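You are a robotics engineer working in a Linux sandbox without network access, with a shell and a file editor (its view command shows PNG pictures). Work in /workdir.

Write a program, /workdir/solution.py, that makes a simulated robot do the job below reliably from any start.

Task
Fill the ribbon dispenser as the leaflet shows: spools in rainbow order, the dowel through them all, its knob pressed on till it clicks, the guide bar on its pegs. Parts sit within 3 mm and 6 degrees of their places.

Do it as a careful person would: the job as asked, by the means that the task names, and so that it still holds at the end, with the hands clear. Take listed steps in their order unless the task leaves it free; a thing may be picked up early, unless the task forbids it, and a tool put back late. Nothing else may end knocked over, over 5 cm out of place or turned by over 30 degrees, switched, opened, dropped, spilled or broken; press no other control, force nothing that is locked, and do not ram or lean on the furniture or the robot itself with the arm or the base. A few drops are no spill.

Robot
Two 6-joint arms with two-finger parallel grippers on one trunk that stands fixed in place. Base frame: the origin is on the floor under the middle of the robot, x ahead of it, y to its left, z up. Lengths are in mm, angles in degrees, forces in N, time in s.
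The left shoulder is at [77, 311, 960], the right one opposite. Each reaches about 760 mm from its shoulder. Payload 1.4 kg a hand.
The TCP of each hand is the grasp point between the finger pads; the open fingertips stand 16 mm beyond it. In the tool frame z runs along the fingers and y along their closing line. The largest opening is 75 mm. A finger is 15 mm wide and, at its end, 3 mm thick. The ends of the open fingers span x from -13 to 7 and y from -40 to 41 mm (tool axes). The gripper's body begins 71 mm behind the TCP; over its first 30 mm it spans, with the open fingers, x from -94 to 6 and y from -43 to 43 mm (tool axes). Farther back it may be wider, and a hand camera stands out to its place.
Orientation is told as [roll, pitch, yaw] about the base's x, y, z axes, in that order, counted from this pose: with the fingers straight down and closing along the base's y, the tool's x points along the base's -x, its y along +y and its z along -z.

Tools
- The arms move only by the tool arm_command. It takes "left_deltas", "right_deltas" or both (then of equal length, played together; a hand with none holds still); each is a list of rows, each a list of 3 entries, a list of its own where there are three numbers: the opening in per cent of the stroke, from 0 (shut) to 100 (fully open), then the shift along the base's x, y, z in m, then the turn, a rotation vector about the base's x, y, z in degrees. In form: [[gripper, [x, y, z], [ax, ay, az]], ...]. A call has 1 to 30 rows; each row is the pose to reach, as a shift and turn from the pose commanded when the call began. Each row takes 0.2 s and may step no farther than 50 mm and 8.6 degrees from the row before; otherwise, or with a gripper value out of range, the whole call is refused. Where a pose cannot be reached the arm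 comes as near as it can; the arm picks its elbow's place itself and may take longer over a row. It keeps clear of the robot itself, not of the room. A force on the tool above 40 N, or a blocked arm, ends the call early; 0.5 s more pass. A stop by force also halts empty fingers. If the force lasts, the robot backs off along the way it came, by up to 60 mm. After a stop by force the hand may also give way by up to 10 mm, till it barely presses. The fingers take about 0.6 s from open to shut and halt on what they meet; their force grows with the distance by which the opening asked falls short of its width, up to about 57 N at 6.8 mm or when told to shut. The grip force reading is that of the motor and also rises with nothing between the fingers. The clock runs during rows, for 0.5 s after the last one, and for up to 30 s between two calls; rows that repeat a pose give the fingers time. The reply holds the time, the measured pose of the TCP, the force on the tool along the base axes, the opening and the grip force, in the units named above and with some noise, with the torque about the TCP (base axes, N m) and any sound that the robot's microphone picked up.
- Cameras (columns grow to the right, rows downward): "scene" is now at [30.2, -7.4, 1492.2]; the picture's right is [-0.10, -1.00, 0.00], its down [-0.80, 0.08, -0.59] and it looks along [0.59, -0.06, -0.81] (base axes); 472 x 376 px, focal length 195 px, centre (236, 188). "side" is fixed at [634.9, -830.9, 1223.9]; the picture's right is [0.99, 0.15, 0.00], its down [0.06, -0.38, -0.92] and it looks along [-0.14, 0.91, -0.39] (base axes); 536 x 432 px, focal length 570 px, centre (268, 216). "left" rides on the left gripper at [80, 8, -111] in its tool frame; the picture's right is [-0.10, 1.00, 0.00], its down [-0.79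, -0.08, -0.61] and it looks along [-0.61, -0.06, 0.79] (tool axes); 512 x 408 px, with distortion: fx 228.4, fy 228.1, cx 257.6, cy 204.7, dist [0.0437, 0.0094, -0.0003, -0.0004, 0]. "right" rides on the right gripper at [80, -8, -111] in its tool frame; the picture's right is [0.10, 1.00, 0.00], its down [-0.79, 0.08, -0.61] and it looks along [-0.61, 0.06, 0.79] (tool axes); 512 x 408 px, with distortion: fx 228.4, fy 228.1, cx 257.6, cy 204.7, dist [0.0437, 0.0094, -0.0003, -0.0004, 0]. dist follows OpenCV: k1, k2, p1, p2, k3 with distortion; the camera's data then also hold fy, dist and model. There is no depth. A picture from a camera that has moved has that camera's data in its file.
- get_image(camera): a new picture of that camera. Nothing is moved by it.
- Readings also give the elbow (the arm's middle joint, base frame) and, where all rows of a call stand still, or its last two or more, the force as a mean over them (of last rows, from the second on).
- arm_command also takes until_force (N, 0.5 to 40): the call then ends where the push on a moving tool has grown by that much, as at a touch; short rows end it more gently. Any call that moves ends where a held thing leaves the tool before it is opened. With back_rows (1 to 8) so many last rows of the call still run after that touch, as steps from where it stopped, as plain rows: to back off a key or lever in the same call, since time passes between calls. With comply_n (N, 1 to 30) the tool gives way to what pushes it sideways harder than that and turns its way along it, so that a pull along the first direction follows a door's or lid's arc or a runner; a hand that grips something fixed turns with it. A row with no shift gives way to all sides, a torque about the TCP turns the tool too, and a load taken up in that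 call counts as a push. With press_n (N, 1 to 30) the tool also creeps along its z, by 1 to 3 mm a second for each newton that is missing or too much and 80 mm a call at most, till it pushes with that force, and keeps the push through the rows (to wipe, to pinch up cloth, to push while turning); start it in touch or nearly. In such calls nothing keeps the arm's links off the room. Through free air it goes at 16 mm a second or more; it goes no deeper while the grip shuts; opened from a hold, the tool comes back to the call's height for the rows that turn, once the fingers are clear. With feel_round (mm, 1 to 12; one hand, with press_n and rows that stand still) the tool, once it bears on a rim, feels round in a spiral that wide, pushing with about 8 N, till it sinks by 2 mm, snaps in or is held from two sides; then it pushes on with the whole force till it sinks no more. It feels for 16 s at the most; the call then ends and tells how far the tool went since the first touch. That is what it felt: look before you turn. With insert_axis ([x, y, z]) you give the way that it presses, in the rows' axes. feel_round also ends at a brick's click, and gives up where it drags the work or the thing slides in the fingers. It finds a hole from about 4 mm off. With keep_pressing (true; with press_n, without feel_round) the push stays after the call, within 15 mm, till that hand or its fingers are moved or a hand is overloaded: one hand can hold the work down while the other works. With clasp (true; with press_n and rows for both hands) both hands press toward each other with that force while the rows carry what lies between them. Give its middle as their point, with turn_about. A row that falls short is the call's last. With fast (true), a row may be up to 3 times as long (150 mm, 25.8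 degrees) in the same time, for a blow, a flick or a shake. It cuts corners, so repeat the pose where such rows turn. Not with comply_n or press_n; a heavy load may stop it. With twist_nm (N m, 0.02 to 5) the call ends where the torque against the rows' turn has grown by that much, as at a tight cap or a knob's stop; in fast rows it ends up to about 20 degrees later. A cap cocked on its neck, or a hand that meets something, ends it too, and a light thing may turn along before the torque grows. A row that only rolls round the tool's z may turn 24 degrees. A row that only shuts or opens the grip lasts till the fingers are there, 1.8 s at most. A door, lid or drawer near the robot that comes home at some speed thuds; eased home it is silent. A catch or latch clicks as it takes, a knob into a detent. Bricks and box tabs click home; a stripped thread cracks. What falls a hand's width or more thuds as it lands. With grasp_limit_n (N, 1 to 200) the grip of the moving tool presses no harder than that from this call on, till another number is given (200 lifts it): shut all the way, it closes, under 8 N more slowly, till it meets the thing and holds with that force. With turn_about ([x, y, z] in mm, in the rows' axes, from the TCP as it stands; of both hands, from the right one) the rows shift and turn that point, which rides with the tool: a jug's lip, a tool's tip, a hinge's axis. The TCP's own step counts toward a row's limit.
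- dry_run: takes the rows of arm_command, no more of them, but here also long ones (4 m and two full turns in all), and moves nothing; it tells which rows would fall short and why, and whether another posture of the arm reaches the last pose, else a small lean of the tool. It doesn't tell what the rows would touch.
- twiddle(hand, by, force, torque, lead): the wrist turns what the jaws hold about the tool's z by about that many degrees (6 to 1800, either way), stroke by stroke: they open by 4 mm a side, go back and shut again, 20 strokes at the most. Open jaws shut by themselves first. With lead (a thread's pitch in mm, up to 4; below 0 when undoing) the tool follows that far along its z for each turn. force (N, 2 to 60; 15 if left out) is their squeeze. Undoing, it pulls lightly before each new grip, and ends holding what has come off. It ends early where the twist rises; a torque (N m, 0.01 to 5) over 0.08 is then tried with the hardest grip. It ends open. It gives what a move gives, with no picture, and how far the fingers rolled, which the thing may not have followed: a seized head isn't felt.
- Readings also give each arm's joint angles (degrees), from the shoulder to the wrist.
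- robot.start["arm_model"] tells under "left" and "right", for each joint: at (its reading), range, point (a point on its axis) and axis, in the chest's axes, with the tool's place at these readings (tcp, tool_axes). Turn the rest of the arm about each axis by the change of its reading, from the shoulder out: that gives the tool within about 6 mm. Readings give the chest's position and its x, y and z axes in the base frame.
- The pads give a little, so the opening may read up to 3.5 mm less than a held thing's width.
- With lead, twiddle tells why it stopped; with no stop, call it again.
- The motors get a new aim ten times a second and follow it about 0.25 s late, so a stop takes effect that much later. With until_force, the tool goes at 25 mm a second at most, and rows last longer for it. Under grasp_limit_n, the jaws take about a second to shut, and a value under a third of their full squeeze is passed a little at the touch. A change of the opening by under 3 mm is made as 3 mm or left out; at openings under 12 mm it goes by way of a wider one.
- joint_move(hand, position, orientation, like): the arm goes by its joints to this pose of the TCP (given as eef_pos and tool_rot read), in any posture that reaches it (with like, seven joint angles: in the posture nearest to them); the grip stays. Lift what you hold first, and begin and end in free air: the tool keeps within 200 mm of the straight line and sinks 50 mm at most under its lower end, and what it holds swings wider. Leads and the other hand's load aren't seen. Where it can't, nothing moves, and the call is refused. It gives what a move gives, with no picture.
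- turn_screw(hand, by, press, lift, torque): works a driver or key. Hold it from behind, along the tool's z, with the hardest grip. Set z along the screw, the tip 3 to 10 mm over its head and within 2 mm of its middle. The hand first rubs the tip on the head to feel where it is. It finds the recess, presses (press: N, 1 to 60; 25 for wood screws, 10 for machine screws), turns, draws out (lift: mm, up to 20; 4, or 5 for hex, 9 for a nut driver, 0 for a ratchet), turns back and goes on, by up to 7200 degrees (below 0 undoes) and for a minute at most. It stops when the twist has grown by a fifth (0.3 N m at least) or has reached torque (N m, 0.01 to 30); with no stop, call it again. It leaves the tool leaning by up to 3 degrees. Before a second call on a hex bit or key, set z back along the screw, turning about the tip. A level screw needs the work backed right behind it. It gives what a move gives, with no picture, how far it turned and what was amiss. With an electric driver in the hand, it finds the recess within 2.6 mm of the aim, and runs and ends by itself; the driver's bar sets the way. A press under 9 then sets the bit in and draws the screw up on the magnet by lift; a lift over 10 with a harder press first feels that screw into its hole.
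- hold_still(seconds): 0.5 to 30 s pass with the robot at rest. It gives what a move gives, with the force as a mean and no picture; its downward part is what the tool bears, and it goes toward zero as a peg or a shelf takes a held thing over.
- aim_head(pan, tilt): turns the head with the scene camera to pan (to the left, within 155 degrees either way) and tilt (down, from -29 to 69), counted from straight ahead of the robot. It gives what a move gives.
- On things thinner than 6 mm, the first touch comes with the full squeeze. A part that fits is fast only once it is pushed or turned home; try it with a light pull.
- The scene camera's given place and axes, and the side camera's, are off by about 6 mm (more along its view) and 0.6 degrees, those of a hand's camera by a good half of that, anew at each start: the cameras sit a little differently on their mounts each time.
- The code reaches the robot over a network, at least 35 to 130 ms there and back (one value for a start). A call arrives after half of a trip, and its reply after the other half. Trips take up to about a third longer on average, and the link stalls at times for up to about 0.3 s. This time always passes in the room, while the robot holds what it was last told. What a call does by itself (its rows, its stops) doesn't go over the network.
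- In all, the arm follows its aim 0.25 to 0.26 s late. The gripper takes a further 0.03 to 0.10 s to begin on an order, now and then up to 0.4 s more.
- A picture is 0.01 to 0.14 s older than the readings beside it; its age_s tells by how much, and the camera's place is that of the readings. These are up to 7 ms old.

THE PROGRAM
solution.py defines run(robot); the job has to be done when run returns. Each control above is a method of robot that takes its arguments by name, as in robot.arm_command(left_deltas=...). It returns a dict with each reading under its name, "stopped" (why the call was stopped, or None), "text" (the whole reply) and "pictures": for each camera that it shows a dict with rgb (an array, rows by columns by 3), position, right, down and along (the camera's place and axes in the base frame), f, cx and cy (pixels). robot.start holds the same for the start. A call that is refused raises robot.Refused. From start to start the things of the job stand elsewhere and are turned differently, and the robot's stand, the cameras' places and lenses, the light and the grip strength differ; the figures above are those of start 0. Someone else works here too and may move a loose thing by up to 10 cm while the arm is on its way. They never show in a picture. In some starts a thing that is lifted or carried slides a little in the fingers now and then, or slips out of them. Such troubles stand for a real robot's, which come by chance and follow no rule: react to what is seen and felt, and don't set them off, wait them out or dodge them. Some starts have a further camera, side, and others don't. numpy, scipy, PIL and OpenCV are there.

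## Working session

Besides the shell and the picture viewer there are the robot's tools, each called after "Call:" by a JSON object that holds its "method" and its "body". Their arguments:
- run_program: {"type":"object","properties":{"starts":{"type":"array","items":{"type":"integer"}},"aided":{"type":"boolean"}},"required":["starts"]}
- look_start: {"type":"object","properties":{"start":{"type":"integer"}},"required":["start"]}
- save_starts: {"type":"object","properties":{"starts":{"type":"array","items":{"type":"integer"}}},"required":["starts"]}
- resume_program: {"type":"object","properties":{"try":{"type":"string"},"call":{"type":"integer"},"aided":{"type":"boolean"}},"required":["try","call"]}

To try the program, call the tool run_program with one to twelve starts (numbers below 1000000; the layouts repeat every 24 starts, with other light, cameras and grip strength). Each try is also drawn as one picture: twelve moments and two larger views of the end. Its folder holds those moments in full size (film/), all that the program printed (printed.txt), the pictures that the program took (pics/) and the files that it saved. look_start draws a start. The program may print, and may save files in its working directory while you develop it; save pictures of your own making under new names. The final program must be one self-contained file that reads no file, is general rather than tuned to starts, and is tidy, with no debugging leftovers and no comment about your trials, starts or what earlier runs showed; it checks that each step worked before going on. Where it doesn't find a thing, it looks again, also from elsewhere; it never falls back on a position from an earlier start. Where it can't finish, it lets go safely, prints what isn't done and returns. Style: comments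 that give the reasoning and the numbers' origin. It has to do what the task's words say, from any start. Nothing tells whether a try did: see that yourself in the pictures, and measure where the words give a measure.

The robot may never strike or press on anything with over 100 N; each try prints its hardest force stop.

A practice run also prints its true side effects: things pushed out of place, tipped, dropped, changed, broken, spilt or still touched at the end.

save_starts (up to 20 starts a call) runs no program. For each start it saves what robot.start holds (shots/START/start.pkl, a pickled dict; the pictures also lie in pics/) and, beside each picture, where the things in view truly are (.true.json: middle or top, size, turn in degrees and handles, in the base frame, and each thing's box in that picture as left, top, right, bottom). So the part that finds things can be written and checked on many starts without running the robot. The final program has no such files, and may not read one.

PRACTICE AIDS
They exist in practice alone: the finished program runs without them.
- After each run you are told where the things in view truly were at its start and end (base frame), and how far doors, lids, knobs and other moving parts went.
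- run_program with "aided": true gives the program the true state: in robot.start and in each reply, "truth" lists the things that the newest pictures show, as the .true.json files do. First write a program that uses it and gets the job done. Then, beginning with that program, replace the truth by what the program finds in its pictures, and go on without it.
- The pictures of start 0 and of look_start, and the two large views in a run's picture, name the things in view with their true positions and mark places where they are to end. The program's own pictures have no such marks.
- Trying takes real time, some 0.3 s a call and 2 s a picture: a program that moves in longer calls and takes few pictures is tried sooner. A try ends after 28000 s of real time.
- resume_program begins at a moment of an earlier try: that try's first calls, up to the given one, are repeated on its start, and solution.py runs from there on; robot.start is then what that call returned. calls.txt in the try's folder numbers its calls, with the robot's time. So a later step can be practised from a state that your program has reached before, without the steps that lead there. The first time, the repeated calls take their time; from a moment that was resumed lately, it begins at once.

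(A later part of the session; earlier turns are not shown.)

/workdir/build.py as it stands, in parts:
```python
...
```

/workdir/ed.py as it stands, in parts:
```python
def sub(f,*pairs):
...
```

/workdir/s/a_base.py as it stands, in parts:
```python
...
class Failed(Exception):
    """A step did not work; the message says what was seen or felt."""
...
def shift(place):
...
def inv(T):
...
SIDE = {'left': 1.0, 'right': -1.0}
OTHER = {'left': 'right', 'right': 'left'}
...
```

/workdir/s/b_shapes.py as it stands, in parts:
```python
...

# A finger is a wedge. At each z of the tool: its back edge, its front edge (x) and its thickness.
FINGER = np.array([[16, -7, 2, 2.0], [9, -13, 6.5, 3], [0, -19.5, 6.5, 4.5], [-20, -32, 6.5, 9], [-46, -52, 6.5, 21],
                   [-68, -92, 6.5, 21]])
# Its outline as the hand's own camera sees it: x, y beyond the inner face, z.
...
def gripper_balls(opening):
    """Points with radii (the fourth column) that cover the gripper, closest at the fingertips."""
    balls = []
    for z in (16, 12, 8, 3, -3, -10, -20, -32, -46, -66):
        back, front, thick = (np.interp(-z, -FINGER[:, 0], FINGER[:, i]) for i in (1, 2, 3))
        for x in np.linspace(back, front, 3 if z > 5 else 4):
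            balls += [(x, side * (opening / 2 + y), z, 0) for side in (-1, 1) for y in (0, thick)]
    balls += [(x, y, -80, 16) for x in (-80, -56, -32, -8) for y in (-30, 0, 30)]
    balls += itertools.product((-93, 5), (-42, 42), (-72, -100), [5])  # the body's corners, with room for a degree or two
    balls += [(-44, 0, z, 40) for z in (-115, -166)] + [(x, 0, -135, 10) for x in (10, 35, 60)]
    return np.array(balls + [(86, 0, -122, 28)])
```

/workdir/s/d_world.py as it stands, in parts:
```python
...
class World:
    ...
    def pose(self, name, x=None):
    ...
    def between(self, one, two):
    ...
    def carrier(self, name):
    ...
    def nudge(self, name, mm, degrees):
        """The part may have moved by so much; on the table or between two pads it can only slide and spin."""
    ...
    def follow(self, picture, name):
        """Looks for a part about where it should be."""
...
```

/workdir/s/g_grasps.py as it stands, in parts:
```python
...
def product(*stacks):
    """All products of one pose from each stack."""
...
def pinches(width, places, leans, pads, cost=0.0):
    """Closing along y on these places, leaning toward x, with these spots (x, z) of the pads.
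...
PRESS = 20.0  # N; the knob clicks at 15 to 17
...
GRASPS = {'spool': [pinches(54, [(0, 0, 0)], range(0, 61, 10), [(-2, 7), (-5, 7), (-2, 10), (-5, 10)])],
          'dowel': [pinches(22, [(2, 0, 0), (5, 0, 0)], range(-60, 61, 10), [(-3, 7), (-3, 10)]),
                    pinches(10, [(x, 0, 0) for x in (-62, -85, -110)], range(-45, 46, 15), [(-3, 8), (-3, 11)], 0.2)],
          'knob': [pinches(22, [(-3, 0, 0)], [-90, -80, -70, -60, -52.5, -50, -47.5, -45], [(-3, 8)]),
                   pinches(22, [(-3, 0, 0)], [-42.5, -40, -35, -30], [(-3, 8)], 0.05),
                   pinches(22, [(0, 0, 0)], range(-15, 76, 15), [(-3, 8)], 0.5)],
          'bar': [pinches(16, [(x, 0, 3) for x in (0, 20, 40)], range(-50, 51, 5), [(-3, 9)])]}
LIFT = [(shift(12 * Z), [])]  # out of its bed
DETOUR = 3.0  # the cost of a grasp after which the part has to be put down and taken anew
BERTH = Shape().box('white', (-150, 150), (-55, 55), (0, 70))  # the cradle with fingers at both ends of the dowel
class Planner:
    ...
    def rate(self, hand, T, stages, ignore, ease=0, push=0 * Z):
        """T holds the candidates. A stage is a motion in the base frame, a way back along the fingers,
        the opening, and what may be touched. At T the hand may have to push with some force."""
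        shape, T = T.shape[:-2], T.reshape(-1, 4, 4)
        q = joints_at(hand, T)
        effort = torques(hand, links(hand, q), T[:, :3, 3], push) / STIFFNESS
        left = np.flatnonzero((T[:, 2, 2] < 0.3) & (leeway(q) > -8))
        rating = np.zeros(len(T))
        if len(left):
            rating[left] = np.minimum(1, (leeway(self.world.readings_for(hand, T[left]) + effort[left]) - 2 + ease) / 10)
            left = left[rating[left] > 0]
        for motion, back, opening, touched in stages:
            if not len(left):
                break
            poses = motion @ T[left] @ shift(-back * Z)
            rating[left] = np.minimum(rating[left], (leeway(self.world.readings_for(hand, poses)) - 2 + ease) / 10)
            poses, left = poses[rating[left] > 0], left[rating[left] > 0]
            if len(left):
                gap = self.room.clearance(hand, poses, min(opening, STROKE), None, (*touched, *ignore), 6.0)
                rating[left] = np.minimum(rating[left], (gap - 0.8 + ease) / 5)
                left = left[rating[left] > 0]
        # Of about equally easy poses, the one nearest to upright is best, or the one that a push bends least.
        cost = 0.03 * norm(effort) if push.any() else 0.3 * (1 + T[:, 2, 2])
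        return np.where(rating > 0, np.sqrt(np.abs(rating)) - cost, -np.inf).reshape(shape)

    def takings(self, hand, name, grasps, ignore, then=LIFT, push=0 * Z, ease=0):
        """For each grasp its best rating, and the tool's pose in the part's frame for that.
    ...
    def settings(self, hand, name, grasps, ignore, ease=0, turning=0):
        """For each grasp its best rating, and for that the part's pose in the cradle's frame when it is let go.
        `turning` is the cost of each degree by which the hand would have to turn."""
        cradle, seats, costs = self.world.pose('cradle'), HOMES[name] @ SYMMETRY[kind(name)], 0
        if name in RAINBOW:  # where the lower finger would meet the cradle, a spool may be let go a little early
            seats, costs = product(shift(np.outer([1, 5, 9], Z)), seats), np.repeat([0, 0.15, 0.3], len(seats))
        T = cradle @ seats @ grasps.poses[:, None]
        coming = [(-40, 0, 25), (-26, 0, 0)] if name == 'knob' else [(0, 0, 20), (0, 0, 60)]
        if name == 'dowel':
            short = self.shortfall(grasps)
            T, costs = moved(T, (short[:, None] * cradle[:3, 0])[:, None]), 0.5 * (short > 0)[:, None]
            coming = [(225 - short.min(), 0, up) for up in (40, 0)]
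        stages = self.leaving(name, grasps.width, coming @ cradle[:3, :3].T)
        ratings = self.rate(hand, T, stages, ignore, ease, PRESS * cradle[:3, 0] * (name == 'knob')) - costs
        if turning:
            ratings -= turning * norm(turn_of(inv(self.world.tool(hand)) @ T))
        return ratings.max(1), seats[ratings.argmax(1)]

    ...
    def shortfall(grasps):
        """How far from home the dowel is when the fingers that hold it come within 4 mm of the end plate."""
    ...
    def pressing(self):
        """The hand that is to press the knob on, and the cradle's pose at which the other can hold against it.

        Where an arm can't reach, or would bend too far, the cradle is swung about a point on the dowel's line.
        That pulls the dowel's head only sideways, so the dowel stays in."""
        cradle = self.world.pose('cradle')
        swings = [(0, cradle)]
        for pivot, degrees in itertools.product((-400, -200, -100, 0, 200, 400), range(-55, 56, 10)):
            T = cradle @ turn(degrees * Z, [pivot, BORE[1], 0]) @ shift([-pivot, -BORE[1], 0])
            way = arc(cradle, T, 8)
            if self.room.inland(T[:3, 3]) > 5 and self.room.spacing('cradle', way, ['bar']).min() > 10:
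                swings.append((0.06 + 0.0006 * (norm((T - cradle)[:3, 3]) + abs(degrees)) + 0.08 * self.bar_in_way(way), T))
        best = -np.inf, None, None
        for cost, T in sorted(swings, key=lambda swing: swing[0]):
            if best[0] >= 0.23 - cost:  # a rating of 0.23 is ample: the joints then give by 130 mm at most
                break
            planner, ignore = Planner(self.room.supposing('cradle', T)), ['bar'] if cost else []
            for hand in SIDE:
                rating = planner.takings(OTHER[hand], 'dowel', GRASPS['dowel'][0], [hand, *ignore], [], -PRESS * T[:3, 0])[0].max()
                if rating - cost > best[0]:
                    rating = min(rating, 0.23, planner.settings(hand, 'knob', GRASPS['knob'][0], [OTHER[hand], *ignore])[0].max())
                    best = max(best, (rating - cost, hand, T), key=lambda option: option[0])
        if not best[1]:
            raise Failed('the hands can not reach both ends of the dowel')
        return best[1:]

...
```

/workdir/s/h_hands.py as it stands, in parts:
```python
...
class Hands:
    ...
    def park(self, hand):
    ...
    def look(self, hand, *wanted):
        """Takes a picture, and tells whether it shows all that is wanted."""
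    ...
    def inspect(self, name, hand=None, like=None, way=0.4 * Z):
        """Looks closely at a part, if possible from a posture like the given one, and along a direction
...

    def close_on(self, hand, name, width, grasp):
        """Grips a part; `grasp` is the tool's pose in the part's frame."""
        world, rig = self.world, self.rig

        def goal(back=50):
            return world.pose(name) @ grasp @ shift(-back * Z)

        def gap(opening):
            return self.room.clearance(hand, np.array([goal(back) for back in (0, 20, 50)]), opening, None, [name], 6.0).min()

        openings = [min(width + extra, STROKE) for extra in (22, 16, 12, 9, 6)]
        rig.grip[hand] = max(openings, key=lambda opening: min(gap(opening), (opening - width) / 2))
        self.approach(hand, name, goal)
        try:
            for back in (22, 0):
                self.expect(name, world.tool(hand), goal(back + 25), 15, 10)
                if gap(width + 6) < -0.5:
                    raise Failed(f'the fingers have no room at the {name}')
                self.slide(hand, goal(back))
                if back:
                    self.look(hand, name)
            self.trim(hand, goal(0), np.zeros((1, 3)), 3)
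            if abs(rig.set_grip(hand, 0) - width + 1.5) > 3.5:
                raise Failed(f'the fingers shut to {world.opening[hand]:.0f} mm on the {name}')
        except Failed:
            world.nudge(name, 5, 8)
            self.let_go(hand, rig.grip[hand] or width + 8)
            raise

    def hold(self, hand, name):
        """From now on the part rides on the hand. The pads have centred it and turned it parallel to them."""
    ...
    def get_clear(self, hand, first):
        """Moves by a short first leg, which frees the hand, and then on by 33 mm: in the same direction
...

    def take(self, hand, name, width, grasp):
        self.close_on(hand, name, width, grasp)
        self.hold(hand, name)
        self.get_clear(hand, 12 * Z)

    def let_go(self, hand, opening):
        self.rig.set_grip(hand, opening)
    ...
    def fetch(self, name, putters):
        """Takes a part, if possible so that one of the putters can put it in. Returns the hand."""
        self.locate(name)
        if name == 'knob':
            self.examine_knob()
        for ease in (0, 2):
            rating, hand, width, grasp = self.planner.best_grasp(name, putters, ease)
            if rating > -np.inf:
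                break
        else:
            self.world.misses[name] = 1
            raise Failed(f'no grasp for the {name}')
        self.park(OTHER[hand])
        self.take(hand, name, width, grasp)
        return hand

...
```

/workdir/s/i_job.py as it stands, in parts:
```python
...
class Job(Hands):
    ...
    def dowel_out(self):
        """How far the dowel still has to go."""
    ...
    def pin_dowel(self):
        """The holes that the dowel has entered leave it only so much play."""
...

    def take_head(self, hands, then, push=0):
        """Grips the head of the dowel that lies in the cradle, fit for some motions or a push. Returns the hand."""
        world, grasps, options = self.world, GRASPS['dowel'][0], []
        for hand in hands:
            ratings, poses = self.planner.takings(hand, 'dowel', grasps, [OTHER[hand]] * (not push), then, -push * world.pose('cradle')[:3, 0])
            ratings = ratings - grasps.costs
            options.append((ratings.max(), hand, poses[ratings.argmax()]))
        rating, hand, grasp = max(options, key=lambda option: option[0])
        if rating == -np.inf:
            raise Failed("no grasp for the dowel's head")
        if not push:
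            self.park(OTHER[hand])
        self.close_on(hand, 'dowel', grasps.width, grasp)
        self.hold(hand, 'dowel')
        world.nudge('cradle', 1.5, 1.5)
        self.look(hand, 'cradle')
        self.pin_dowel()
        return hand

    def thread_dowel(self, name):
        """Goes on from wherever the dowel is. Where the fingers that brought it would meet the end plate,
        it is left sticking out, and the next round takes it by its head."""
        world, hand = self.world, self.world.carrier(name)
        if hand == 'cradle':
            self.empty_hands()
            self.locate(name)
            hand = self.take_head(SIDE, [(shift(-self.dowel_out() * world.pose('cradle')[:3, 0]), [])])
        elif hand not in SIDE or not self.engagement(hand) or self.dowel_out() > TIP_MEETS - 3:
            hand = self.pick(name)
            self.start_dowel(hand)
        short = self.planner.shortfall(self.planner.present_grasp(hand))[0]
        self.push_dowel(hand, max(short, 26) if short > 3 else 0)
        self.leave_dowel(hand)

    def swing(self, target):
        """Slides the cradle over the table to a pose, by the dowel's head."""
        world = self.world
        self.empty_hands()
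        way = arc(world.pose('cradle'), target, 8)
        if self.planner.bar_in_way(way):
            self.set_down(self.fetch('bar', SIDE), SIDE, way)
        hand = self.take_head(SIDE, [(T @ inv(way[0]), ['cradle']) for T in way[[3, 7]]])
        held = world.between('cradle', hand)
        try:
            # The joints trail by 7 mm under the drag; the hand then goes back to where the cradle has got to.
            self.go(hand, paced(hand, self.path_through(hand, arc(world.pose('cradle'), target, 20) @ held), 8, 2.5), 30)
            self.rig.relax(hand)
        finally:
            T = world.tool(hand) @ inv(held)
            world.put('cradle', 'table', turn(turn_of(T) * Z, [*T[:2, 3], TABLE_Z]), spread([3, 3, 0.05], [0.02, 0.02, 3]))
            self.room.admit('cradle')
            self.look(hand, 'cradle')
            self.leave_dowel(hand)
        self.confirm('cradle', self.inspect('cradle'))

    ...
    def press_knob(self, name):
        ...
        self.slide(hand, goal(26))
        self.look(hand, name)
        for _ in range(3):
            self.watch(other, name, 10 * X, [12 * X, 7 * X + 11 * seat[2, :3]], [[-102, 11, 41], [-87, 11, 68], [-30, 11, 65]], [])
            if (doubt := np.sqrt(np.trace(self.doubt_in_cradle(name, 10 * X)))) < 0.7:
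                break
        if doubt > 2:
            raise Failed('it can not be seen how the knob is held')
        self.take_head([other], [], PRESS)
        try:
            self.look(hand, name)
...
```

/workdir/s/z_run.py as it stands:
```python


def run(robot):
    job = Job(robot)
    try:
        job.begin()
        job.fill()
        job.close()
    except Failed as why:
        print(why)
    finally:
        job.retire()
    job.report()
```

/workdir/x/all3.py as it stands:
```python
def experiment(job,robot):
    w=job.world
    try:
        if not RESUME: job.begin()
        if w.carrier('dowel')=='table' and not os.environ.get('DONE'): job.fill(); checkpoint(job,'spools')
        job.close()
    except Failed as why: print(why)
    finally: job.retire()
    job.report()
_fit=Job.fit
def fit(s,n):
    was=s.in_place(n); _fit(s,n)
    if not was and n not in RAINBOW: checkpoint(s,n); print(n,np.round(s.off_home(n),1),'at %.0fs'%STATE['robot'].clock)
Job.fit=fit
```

```bash
cd /workdir && export OMP_NUM_THREADS=1 && cat ed.py; grep -n "gripper_shape\|FINGER\b" s/*.py | cut -c1-150; tail -25 runs/020_start71/log.txt | cut -c1-170; cat fake.py | head -150
```

```text
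def sub(f,*pairs):
    f='/workdir/'+f; s=open(f).read(); pairs=[pairs] if isinstance(pairs[0],str) else pairs
    for a,b in pairs:
        assert s.count(a)==1,(f,a,s.count(a)); s=s.replace(a,b)
    open(f,'w').write(s)
def between(f,a,b,new):
    f='/workdir/'+f; s=open(f).read(); assert s.count(a)==1,(a,s.count(a)); i=s.index(a); j=s.index(b,i+1) if b else len(s)
    open(f,'w').write(s[:i]+new+s[j:])
s/b_shapes.py:214:FINGER = np.array([[16, -7, 2, 2.0], [9, -13, 6.5, 3], [0, -19.5, 6.5, 4.5], [-20, -32, 6.5, 9], [-46, -52, 6.5, 21],
s/b_shapes.py:223:def gripper_shape(opening):
s/b_shapes.py:225:    for side, levels in itertools.product((-1, 1), zip(FINGER, FINGER[1:])):
s/b_shapes.py:236:        back, front, thick = (np.interp(-z, -FINGER[:, 0], FINGER[:, i]) for i in (1, 2, 3))
s/d_world.py:114:        return gripper_shape(round(self.opening[hand]))
261   666s slide l err [-2.4 -0.4 -0.6] 0.2° F [ 0.5 -0.3 -0.9]
262   666s look#95 l ('bar',) red 0.67/61, ora 0.68/82, yel 0.61/56, blu 0.78/18, bar 0.89/178 (1.1s)
262   666s viewpoint r worth 0.66 moves 154 eye [  86.19 -230.2   233.08]
264   672s look#96 r ('cradle', 'bar') cra 0.52/54, bar 0.85/164, kno 1.00/10 (1.5s)
264   672s watch bar out -1.7 org [-2.1 15.2] tip [-2.1 15. ] sd [0.22 0.25 0.26] cradle [379.4 387.1] TRUE [-1.4 -1.8 15. ]
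265   675s slide l err [-1.8 -0.2 -0.1] 0.2° F [-0.2 -0.2 -0.6]
266   675s look#97 l ('bar',) red 0.63/62, ora 0.70/82, yel 0.64/53, blu 0.76/17, bar 0.87/171 (1.1s)
267   682s hook l bar at [-0.4  1.3  6.5] TRUE [-0.6 -0.3  7. ]
268   687s hang_bar l bar at [0.6 0.3 5.3] TRUE [ 0.1 -1.1  5. ]
269   687s look#98 l ('bar',) red 0.65/55, ora 0.67/75, yel 0.60/55, bar 0.84/172 (1.1s)
269   687s viewpoint r worth 1.25 moves 0 eye [  84.5  -229.22  239.72]
270   687s look#99 r ('cradle', 'bar') cra 0.74/43, red 0.89/18, bar 0.92/168 (1.2s)
270   687s watch bar out -0.5 org [-1.   5.3] tip [-1.8  5.4] sd [0.23 0.4  0.27] cradle [380.8 387.3] TRUE [ 0.1 -1.1  5. ]
271   692s slide l err [-0.3 -0.3  1.8] 0.3° F [-0.5 -0.5  1.2]
271   692s let_go left 24
272   694s set_grip l 24 -> 24.1
274   696s look#100 l ('bar',) red 0.74/69, ora 0.72/92, yel 0.74/61, gre 0.58/38, blu 0.82/17, bar 0.83/242 (2.8s)
274   696s CHECKPOINT bar
274   696s PRINT bar [0.3 0.7] at 696s
274   696s park left
275   701s park right
276   706s park left
276   706s park right
276   706s PRINT Not done: dowel
276   706s CHECKPOINT end
"""fake.py layouts [exp.py] : the program's logic on a robot without errors, contacts or pictures"""
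from core import *
exec(open('x/dev.py').read().split('_study=World.study')[0])
class Refused(Exception): pass
class Fake:
    Refused=Refused
    def __init__(s,n):
        s.start=pickle.load(open(f'shots/{n}/start.pkl','rb')); s.T={h:Tof(s.start,h) for h in SIDE}; s.op={h:75. for h in SIDE}; s.clock=0; s.n=0; s.truth={}; s.log=[]; s.rows=0
    def reply(s):
        r={'clock':s.clock,'stopped':None,'text':''}; r.update({'heard':'snap'} if getattr(s,'click',0) else {}); s.click=0
        for h in SIDE:
            T=s.T[h]@inv(FINGERS_DOWN); r.update({h+'_eef_pos':T[:3,3],h+'_tool_rot':Rotation.from_matrix(T[:3,:3]).as_euler('xyz',degrees=True),h+'_opening':s.op[h],h+'_wrist_force':np.zeros(3)})
        return r
    def arm_command(s,**k):
        s.n+=1; w=s.job.world
        for h in SIDE:
            rows=k.get(h+'_deltas')
            if rows:
                assert 1<=len(rows)<=30,len(rows)
                a=np.array([[0,0,0]]+[r[1] for r in rows])*1000; b=np.array([[0,0,0]]+[r[2] for r in rows])
                assert norm(np.diff(a,axis=0)).max()<50 and norm(np.diff(b,axis=0)).max()<8.6,('step',norm(np.diff(a,axis=0)).max(),norm(np.diff(b,axis=0)).max())
                if not getattr(s,'pressing',0): s.T[h]=pose(turn(b[-1])[:3,:3]@s.job.rig.aim[h][:3,:3],s.job.rig.aim[h][:3,3]+a[-1])
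                o=rows[-1][0]*.75
                if o<1 and s.op[h]>1 and not w.load(h) and s.job.rig.grip[h]==0:
                    p=s.T[h][:3,3]+8*s.T[h][:3,2]; n=min(w.parts,key=lambda n:SHAPES[n].distance(apply(inv(w.pose(n)),p[None]),500)[0])
                    s.op[h]={'spool':54,'knob':22,'bar':16,'cradle':60,'dowel':22 if norm(w.pose('dowel')[:3,3]-p)<25 else 9}[kind(n)]-1.2
                elif o>=1: s.op[h]=o
                n=len(rows)
        s.clock+=0.2*n+0.8; return s.reply()
    def get_image(s,camera): s.n+=1; s.clock+=1.5; return {'pictures':s.start['pictures']}
LAG[:]=0
for k in WEIGHTS: WEIGHTS[k]=(0,WEIGHTS[k][1])
def fstudy(w,p,wanted=()):
    cam=w.camera(p.hand); seen=set(); sc=w.scene()
    for n in w.parts:
        pts=apply(w.pose(n),SHAPES[n].skin[::3]); c=apply(inv(cam),pts); uv=p.project(c); ok=(c[:,2]>40)&(uv>5).all(1)&(uv<p.size-5).all(1)&(norm(c)<700)
        if ok.any():
            own=cast(cam[:3,3],unit(pts[ok]-cam[:3,3]),sc)[2]
            if (own==n).sum()>0.08*min(len(pts),100): seen.add(n); w.misses[n]=0
    w.P*=0.05; p.blind=np.zeros(p.size[::-1],np.float32); note('look',p.hand[0],wanted or '',*['MISS '+n for n in wanted if n not in seen]); return seen
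World.study=fstudy
World.try_knob=lambda w,p,lie:(w.fork(),float(abs(w.pose('knob')[:3,0]@lie[:3,0]-1)<0.02))
_press=Rig.press
def fpress(s,pushes):
    s.robot.click=max(norm(f[2]).max() for f in pushes.values())>10; _press(s,{h:(p[0],p[1],0*p[2]) for h,p in pushes.items()})
    _e=[leeway(p[0]+s.effort(h,*p)).min() for h,p in pushes.items()]
    if min(_e)<0: print('press leeway',np.round(_e,1),[s.world.load(h) for h in pushes])
Rig.press=fpress
src=open('x/dev.py').read(); exec(src[src.index('def traced'):src.index('def run(robot)')]); exec(src[src.index('def fitstate'):])
WALLS=pickle.load(open('walls.pkl','rb')); _cmd=Rig.command
def fcmd(s,aims,ways):
    u,o=WALLS[STATE['n']]
    for h,T in aims.items():
        g=gripper_balls(s.world.opening[h]); d=min((apply(T,g[:,:3])@u-o-g[:,3]).min(),(arm_balls(h,joints_at(h,T))[:,2:]@u-o-45).min())
        if s.robot.n>3: STATE['wall']=min(STATE['wall'],d)
    return _cmd(s,aims,ways)
Rig.command=fcmd
def checkpoint(job,tag): note('CHECKPOINT',tag)
RESUME=None
import signal
def alarm(*a): raise TimeoutError()
signal.signal(signal.SIGALRM,alarm)
if len(sys.argv)>2: exec(open(sys.argv[2]).read())
for n in eval(sys.argv[1]+',') if ',' in sys.argv[1] or sys.argv[1].isdigit() else eval(sys.argv[1]):
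    robot=Fake(n); STATE.update(n=n,wall=999); STATE['robot']=robot; LOG.clear(); job=Job(robot); robot.job=job; w0,_=layout_world(n); w=job.world; t0=time.time()
    for k in w0.parts: w.put(k,'table',w0.pose(k),spread(0.5,0.5)); job.room.admit(k)
    w.bedded=set(w0.bedded)
    for k in STEPS[:int(os.environ.get('DONE',0))]: w.put(k,'cradle',w.pose('cradle')@HOMES[k],spread(.5,.5))
    _print('--- layout',n)
    signal.alarm(int(os.environ.get('T',200)))
    try: experiment(job,robot)
    except Exception: print(traceback.format_exc()[-500:])
    signal.alarm(0)
    _print('sim %.0fs real %.0fs calls %d wall %.0f'%(robot.clock,time.time()-t0,robot.n,STATE['wall']),flush=True); open(f'/tmp/fake{n}.txt','w').write('\n'.join(LOG)+'\n')
```

```bash
cd /workdir && export OMP_NUM_THREADS=1 && cat > /tmp/e.py <<'E'
from ed import *
sub('s/b_shapes.py',
("""# A finger is a wedge. At each z of the tool: its back edge, its front edge (x) and its thickness.
""","""# A finger is a wedge on a long root. At each z of the tool: its back edge, its front edge (x) and its thickness.
# The root is hidden from the cameras; its corner is where a leaning hand first touches the table.
"""),
("""                   [-68, -92, 6.5, 21]])""","""                   [-55, -95, 6.5, 21], [-68, -95, 6.5, 21]])"""),
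("for z in (16, 12, 8, 3, -3, -10, -20, -32, -46, -66):","for z in (16, 12, 8, 3, -3, -10, -20, -32, -46, -55):"),
("""    balls += itertools.product((-93, 5), (-42, 42), (-72, -100), [5])  # the body's corners, with room for a degree or two
""","""    # The body's corners and back edges, with room for a degree or two.
    balls += [*itertools.product([5], (-42, 42), (-72, -100), [5]), *itertools.product([-92], range(-42, 43, 21), (-58, -79, -100), [5])]
"""))
sub('s/g_grasps.py',
("""                    pinches(10, [(x, 0, 0) for x in (-62, -85, -110)], range(-45, 46, 15), [(-3, 8), (-3, 11)], 0.2)],""",
"""                    *(pinches(10, [(x, 0, 0)], range(-45, 46, 15), [(-3, 8), (-3, 11)], 0.2) for x in (-24, -62, -85, -110))],"""),
("0.5 * (short > 0)[:, None]","(0.3 * (short > 0) + short / 250)[:, None]"),
("""        the opening, and what may be touched. At T the hand may have to push with some force.\"\"\"
""","""        the opening, and what may be touched. At T the hand may have to push with some force.
        `ease` gives up so many mm of room, and as many of the 2 degrees that the joints keep in hand.\"\"\"
"""),
("""        rating = np.zeros(len(T))
""","""        rating, reserve = np.zeros(len(T)), max(2 - ease, 0)
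"""),
("effort[left]) - 2 + ease) / 10)","effort[left]) - reserve) / 10)"),
("poses)) - 2 + ease) / 10)","poses)) - reserve) / 10)"),
("DETOUR = 3.0","EASES = (0, 2, 5)  # where nothing else is left, the hand may brush a holder, which is light and slides aside\nDETOUR = 3.0"))
sub('s/h_hands.py',
("""    def close_on(self, hand, name, width, grasp):
        \"\"\"Grips a part; `grasp` is the tool's pose in the part's frame.\"\"\"""","""    def close_on(self, hand, name, width, grasp, ease):
        \"\"\"Grips a part; `grasp` is the tool's pose in the part's frame, planned with this ease.\"\"\""""),
("if gap(width + 6) < -0.5:","if gap(width + 6) < -1 - ease:"),
("""    def take(self, hand, name, width, grasp):
        self.close_on(hand, name, width, grasp)
        self.hold(hand, name)
        self.get_clear(hand, 12 * Z)

""",""),
("for ease in (0, 2):","for ease in EASES:"),
("""        self.take(hand, name, width, grasp)
""","""        self.close_on(hand, name, width, grasp, ease)
        self.hold(hand, name)
        self.get_clear(hand, 12 * Z)
"""))
between('s/i_job.py',"    def take_head(","    def thread_dowel(",'''    def grip_dowel(self, hands, choices, push=0):
        """Grips the dowel that lies in the cradle, fit for a push, by the first choice that serves.
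        A choice is some grasps and the motions that are to follow. Returns the hand."""
        world, force = self.world, -push * self.world.pose('cradle')[:3, 0]
        for ease, (grasps, then) in itertools.product(EASES, choices):
            options = []
            for hand in hands:
                ratings, poses = self.planner.takings(hand, 'dowel', grasps, [OTHER[hand]] * (not push), then, force, ease)
                ratings = ratings - grasps.costs
                options.append((ratings.max(), hand, poses[ratings.argmax()]))
            rating, hand, grasp = max(options, key=lambda option: option[0])
            if rating > -np.inf:
                break
        else:
            world.misses['dowel'] = 1
            raise Failed('no grasp for the dowel in the cradle')
        if not push:
            self.park(OTHER[hand])
        self.close_on(hand, 'dowel', grasps.width, grasp, ease)
        self.hold(hand, 'dowel')
        world.nudge('cradle', 1.5, 1.5)
        self.look(hand, 'cradle')
        self.pin_dowel()
        return hand

''')
sub('s/i_job.py',
("""        it is left sticking out, and the next round takes it by its head.\"\"\"""","""        it is left sticking out, and the next round takes it by its head, or else nearer to that.\"\"\""""),
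("""            hand = self.take_head(SIDE, [(shift(-self.dowel_out() * world.pose('cradle')[:3, 0]), [])])
""","""            gains = [(grasps, self.dowel_out() - self.planner.shortfall(grasps).min()) for grasps in GRASPS[name]]
            hand = self.grip_dowel(SIDE, [(grasps, [(shift(-gain * world.pose('cradle')[:3, 0]), [])])
                                          for grasps, gain in gains if grasps is HEAD or gain > 20])
"""),
("hand = self.take_head(SIDE, [(T @ inv(way[0]), ['cradle']) for T in way[[3, 7]]])","hand = self.grip_dowel(SIDE, [(HEAD, [(T @ inv(way[0]), ['cradle']) for T in way[[3, 7]]])])"),
("self.take_head([other], [], PRESS)","self.grip_dowel([other], [(HEAD, [])], PRESS)"),
("""        if name == 'knob':
            return world.carrier(name) == 'cradle'
        if name not in world.parts or""","""        if name != 'bar' and world.carrier('knob') == 'cradle':  # it locks the dowel and the spools in
            return True
        if name == 'knob' or name not in world.parts or"""))
sub('s/g_grasps.py',("LIFT = [","HEAD = GRASPS['dowel'][0]\nLIFT = ["),("'dowel', GRASPS['dowel'][0], [hand,","'dowel', HEAD, [hand,"))
sub('x/dev.py','take_head','grip_dowel')
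E
python3 - < /tmp/e.py; grep -n "take_head\|\.take(" s/*.py x/*.py; grep -n "def carrier" -A6 s/d_world.py; grep -n "def lose" -A14 s/d_world.py; grep -n "def knows" -A4 s/d_world.py
```

```text
x/all1.py:8:        job.push_dowel(hand,seat,max(end,26)); job.leave_dowel(hand); hand=job.take_head(SIDE,0); seat=HOMES['dowel']@turn(twist_of(w.between('cradle','dowel'))[3]*X)
107:    def carrier(self, name):
108-        return self.parts[name][0] if name in self.parts else None
109-
110-    def load(self, hand):
111-        return next((name for name in self.parts if self.carrier(name) == hand), None)
112-
113-    def gripper(self, hand):
152:    def lose(self, name):
153-        """The part is not where it was thought to be. That place is kept as a hint for the search."""
154-        if name != 'cradle':
155-            self.put(name, 'table', self.pose(name), spread(30, 30))
156-        self.misses[name] = 2
157-
158-    def arm_moved(self, hand, q, way):
159-        """What was learnt of the drift fades as the joints go on: half of it in some 10 degrees."""
160-        at, kept = self.at[hand, 'drift'], np.exp(-norm(q - self.q[hand]) / 30 - np.abs(way - self.way[hand]) / 8)
161-        self.x[at] *= kept
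162-        self.P[at] *= kept[:, None]
163-        self.P[:, at] *= kept
164-        self.P[at, at] += np.diag((1 - kept ** 2) * np.square(ARM_ERRORS['drift']))
165-        self.q[hand], self.way[hand] = q, way
166-
149:    def knows(self, name):
150-        return name in self.parts and self.misses[name] < 2
151-
152-    def lose(self, name):
153-        """The part is not where it was thought to be. That place is kept as a hint for the search."""
```

```bash
cd /workdir && sed -n 1,140p s/d_world.py
```

```text
# ---------------------------------------------------------------------------------------- world

# The ways in which a part can lie: a turn from its own frame, its middle's height over the table,
# how unsure that height and its tilt are, and the headings worth trying.
LIES = {'cradle': [((0, 0, 0), 0, 0.05, 0.02, range(0, 360, 30))],
        'spool': [((0, 0, 0), 34, 0.7, 0.7, range(0, 180, 30)), ((0, 0, 0), 29, 4, 3, range(0, 180, 30)), ((0, 90, 0), 11.1, 2, 3, [0])],
        'bar': [((0, 0, 0), 10, 0.2, 0.2, range(0, 180, 20)), ((90, 0, 0), 8, 0.5, 0.5, range(0, 360, 20))],
        'dowel': [((0, 0, 0), 19, 1.5, 0.5, range(0, 360, 15)), ((0, -2, 0), 11, 1.5, 1, range(0, 360, 15))],
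        'knob': [((0, 90, 0), 10, 0.3, 0.5, [0]), ((0, -90, 0), 10, 0.3, 0.5, [0]), ((0, 0, 0), 11, 0.5, 1, range(0, 360, 45))]}
KNOB_LIES = turn(np.array([90 * Y, -90 * Y, *np.outer(range(0, 360, 20), Z)]))  # finely; the first is as it is delivered
# The paint that gives a part away, and the least and most of it (mm2) that one view shows.
MARKS = {'cradle': ('white', 1200, 22000), 'bar': ('pink', 600, 7000), 'dowel': ('teal', 120, 900), 'knob': ('teal', 120, 900),
         **{colour: (colour, 250, 3500) for colour in RAINBOW}}
# An arm's errors, with the spread expected of each. The task gives 2 to 6 degrees for the whole arm
# and some 3 mm for a camera, more along its view. Sag is in degrees per N m; the slack of a joint
# follows its last direction ('slack') or its load ('hang'); 'drift' is what is left at one posture.
ARM_ERRORS = {'offset': [2.5] * 6, 'foot': [5, 5, 5, 0.7, 0.7, 0.01], 'sag': [0.01, 0.08, 0.3, 0.6, 1, 1],
              'slack': [0.15, 0.05, 0.08, 0.08, 0.1, 0.1], 'hang': [0.01, 0.01, 0.05, 0.15, 0.15, 0.15],
              'mount': [2, 2, 5, 0.5, 0.5, 0.5], 'drift': [0.08] * 6}


def kind(name):
    return 'spool' if name in RAINBOW else name


def spread(mm, degrees):
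    return np.diag(np.r_[np.broadcast_to(mm, 3), np.broadcast_to(degrees, 3)] ** 2.0)


def along(T, covariance):
    """A pose's covariance, from the base's axes to its own."""
    axes = np.kron(np.eye(2), T[:3, :3])
    return axes.T @ covariance @ axes


def fewest(name):
    """The least number of edge points that counts as a sight of a part; a knob between the fingers shows few."""
    return 10 if name == 'knob' else 14


class Sighting:
    """A part's pose in a camera's frame, the information that the picture holds on it (in the part's
    own axes), the share of its edges that were found, and how many were looked for."""

    def __init__(self, place, information, pull, share, count):
        self.place, self.information, self.pull, self.share, self.count = place, information, pull, share, count


class World:
    """A Kalman filter over both arms' errors and the poses of all parts."""

    def __init__(self, tools):
        blocks = [(hand, error) for hand in SIDE for error in ARM_ERRORS] + list(SHAPES)
        self.at = {block: slice(6 * i, 6 * i + 6) for i, block in enumerate(blocks)}
        self.x = np.zeros(6 * len(blocks))
        self.P = np.diag(np.r_[np.ravel(list(ARM_ERRORS.values()) * 2), np.zeros(6 * len(SHAPES))] ** 2)
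        self.q = {hand: joints_at(hand, tools[hand]) for hand in SIDE}
        self.way = {hand: np.zeros(6) for hand in SIDE}  # which way each joint last went, -1 to 1
        self.opening = {hand: STROKE for hand in SIDE}
        self.casts = {hand: [] for hand in SIDE}
        self.parts = {}  # name: (what it rides on: 'table', 'cradle' or a hand, its pose there before corrections)
        self.beds = {}  # name: the pose of its holder or rest, once the part has left it
        self.bedded = set()
        self.misses = dict.fromkeys(SHAPES, 0)  # pictures in a row that should have shown the part and did not
        self.random = np.random.default_rng(0)

    # Where things are.

    def joint_errors(self, hand, q, way, x):
        offset, sag, slack, hang, drift = (x[..., self.at[hand, name]] for name in ('offset', 'sag', 'slack', 'hang', 'drift'))
        loads = joint_loads(hand, q)
        return offset + sag * loads + slack * way + hang * np.tanh(loads / 0.05) + drift

    def foot(self, hand, x):
        return shift(FOOT[hand]) @ twist(x[..., self.at[hand, 'foot']]) @ shift(-FOOT[hand])

    def tool(self, hand, x=None, q=None):
        """Where the tool truly is, now or at the readings q."""
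        x, q = self.x if x is None else x, self.q[hand] if q is None else q
        return self.foot(hand, x) @ tool_at(hand, q + self.joint_errors(hand, q, self.way[hand], x))

    def readings_for(self, hand, T, way=0):
        """The joint readings at which the tool truly has the pose T."""
        q = true = joints_at(hand, inv(self.foot(hand, self.x)) @ T)
        for _ in range(2):
            q = true - self.joint_errors(hand, q, way, self.x)
        return q

    def lens(self, hand, x=None):
        """The camera's pose in the tool's frame."""
        return LENS[hand] @ twist((self.x if x is None else x)[..., self.at[hand, 'mount']])

    def camera(self, hand, x=None):
        return self.tool(hand, x) @ self.lens(hand, x)

    def pose(self, name, x=None):
        if name == 'table':
            return np.eye(4)
        if name in SIDE:
            return self.tool(name, x)
        carrier, place = self.parts[name]
        return self.pose(carrier, x) @ place @ twist((self.x if x is None else x)[..., self.at[name]])

    def between(self, one, two):
        return inv(self.pose(one)) @ self.pose(two)

    def carrier(self, name):
        return self.parts[name][0] if name in self.parts else None

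    def load(self, hand):
        return next((name for name in self.parts if self.carrier(name) == hand), None)

    def gripper(self, hand):
        return gripper_shape(round(self.opening[hand]))

    def scene(self):
        scene = {name: (SHAPES[name], self.pose(name)) for name in self.parts if self.knows(name)}
        scene.update({name + ' bed': (BEDS[name], T) for name, T in self.beds.items()})
        scene.update({name + ' bed': (BEDS[name], self.pose(name)) for name in self.bedded})
        scene.update({hand: (self.gripper(hand), self.tool(hand)) for hand in SIDE}, platform=(PLATFORM, np.eye(4)))
        return scene

    # What happens to them.

    def put(self, name, carrier, T, covariance):
        """From now on the part rides on the carrier, and starts from the pose T (base frame)."""
        if name in self.bedded and carrier != 'table':
            self.beds[name] = self.pose(name)
        self.bedded.discard(name)
        at = self.at[name]
        self.x[at], self.P[at], self.P[:, at] = 0, 0, 0
        self.parts[name], self.misses[name] = (carrier, inv(self.pose(carrier)) @ T), 0
        self.add_doubt(name, covariance)

    def add_doubt(self, name, covariance):
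        # A round part's turn about its own axis can't be seen and doesn't matter.
        free = np.array([1, 1, 1, name in ('cradle', 'bar'), 1, 1], float)
        self.P[self.at[name], self.at[name]] += covariance * np.outer(free, free)

    def nudge(self, name, mm, degrees):
```

```bash
cd /workdir && grep -n "def " s/d_world.py | sed -n 22,60p; sed -n '/def study/,/def discover/p' s/d_world.py | head -80
```

```text
149:    def knows(self, name):
152:    def lose(self, name):
158:    def arm_moved(self, hand, q, way):
169:    def linearise(self, place):
174:    def doubt(self, place):
179:    def pin(self, place, within):
187:    def in_camera(self, hand, name):
190:    def learn(self, hand, name, sighting):
212:    def fit(self, picture, place, prior, points, targets, normals, width, biases):
228:    def scene_as_if(self, hand, name, place):
237:    def probes(self, picture, name, camera, scene):
257:    def sight(self, picture, name, place, prior):
274:    def match_colours(self, picture, name, place, covariance, scene, rounds=(400, 150, 150, 100)):
306:    def expected(self, hand, name):
311:    def accept(self, hand, name, sighting):
318:    def follow(self, picture, name):
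329:    def fork(self):
335:    def follow_further(self, picture, name, poor, by=0):
347:    def suppose(self, name, lie, T):
356:    def guesses(self, picture, name, lies):
388:    def discover(self, picture, name, lies):
409:    def try_knob(self, picture, lie):
423:    def become(self, world):
426:    def fit_fingers(self, picture):
445:    def develop(self, picture):
457:    def study(self, picture, wanted=()):
    def study(self, picture, wanted=()):
        """Learns all that a picture shows, and returns the names of the parts that it was sure of.
        Those that are wanted are also looked for in the ways in which a fallen part may lie."""
        hand, seen = picture.hand, set()
        if not self.load(hand) and self.opening[hand] > 30:
            self.fit_fingers(picture)
        self.develop(picture)
        for name in filter(self.knows, SHAPES):
            self.nudge(name, 0.05, 0.03)
            sighting = self.follow(picture, name)
            if sighting.count >= fewest(name) and sighting.share < 0.7 and (name in wanted or self.carrier(name) in SIDE):
                sighting = self.follow_further(picture, name, sighting)
            for by in (-28, 28):  # the bar's labels repeat, so its fit may be off by one of them
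                if name == 'bar' and self.carrier(name) == 'table' and sighting.count >= 50 and sighting.share < 0.85:
                    sighting = self.follow_further(picture, name, sighting, by)
            if sighting.count >= fewest(name) and sighting.share > 0.5:
                self.accept(hand, name, sighting)
                self.misses[name] = 0
                seen.add(name)
            elif sighting.count >= 25 and sighting.share < 0.35 and self.carrier(name) == 'table':
                self.misses[name] += 1
        for name in SHAPES:
            if name not in seen and self.carrier(name) not in SIDE and (name in wanted or self.misses[name] or name not in self.parts):
                if self.discover(picture, name, range(len(LIES[kind(name)]) if name in wanted else 1)):
                    seen.add(name)
        return seen
```

```bash
cd /workdir && export OMP_NUM_THREADS=1 && (DONE=6 T=250 python3 fake.py "range(0,12)" x/all3.py > /tmp/fa.txt 2>&1 &) ; DONE=6 T=250 timeout 570 python3 fake.py "range(12,24)" x/all3.py > /tmp/fb.txt 2>&1; cat /tmp/fa.txt /tmp/fb.txt | grep -v "^dowel \[\|^knob \[\|^bar \[\|is filled" | cut -c1-150
```

```text
Traceback (most recent call last):
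  File "/workdir/fake.py", line 65, in <module>
    robot=Fake(n); STATE.update(n=n,wall=999); STATE['robot']=robot; LOG.clear(); job=Job(robot); robot.job=job; w0,_=layout_world(n); w=job.world; t0
  File "/workdir/fake.py", line 8, in __init__
    s.start=pickle.load(open(f'shots/{n}/start.pkl','rb')); s.T={h:Tof(s.start,h) for h in SIDE}; s.op={h:75. for h in SIDE}; s.clock=0; s.n=0; s.trut
                        ~~~~^^^^^^^^^^^^^^^^^^^^^^^^^^^^^
FileNotFoundError: [Errno 2] No such file or directory: 'shots/range(0, 12)/start.pkl'
Traceback (most recent call last):
  File "/workdir/fake.py", line 65, in <module>
    robot=Fake(n); STATE.update(n=n,wall=999); STATE['robot']=robot; LOG.clear(); job=Job(robot); robot.job=job; w0,_=layout_world(n); w=job.world; t0
  File "/workdir/fake.py", line 8, in __init__
    s.start=pickle.load(open(f'shots/{n}/start.pkl','rb')); s.T={h:Tof(s.start,h) for h in SIDE}; s.op={h:75. for h in SIDE}; s.clock=0; s.n=0; s.trut
                        ~~~~^^^^^^^^^^^^^^^^^^^^^^^^^^^^^
FileNotFoundError: [Errno 2] No such file or directory: 'shots/range(12, 24)/start.pkl'
```

```bash
cd /workdir && export OMP_NUM_THREADS=1 && python3 - <<'E'
from ed import *
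sub('s/i_job.py',"""            world.misses['dowel'] = 1
            raise Failed('no grasp""","""            self.inspect('dowel')  # it may lie otherwise than is thought
            raise Failed('no grasp""")
E
(DONE=6 T=250 python3 fake.py 0,1,2,3,4,5,6,7,8,9,10,11 x/all3.py > /tmp/fa.txt 2>&1 &) ; DONE=6 T=250 timeout 570 python3 fake.py 12,13,14,15,16,17,18,19,20,21,22,23 x/all3.py > /tmp/fb.txt 2>&1; cat /tmp/fa.txt /tmp/fb.txt | grep -v "^dowel \[\|^knob \[\|^bar \[\|is filled" | cut -c1-150 | tr '\n' ' ' | sed 's/---/\n/g'
```

```text
 layout 0 sim 305s real 34s calls 125 wall 119 
 layout 1 sim 283s real 40s calls 123 wall 108 
 layout 2 sim 394s real 59s calls 171 wall 107 
 layout 3 sim 306s real 25s calls 127 wall 101 
 layout 4 sim 385s real 53s calls 164 wall 98 
 layout 5 sim 294s real 40s calls 126 wall 9 
 layout 6 sim 414s real 52s calls 176 wall 131 
 layout 7 sim 299s real 42s calls 122 wall 179 
 layout 8 sim 309s real 30s calls 127 wall 68 
 layout 9 sim 314s real 26s calls 132 wall 77 
 layout 10 sim 313s real 26s calls 130 wall 36 
 layout 12 sim 266s real 31s calls 111 wall 51 
 layout 13 sim 312s real 38s calls 126 wall 48 
 layout 14 sim 252s real 30s calls 106 wall 101 
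 layout 15 sim 341s real 45s calls 143 wall 80 
 layout 16 sim 393s real 51s calls 170 wall 123 
 layout 17 sim 417s real 48s calls 178 wall 115 
 layout 18 sim 410s real 54s calls 178 wall 173 
 layout 19 sim 310s real 31s calls 128 wall -57 
 layout 20 sim 271s real 29s calls 113 wall 68 
 layout 21 sim 310s real 29s calls 130 wall 101 
 layout 22 sim 334s real 28s calls 136 wall 144 
 layout 23 sim 293s real 46s calls 118 wall 126 
```

```bash
cd /workdir && cp -r s old/s_021 && python3 build.py x/all3.py
```

```text
2549 lines
```

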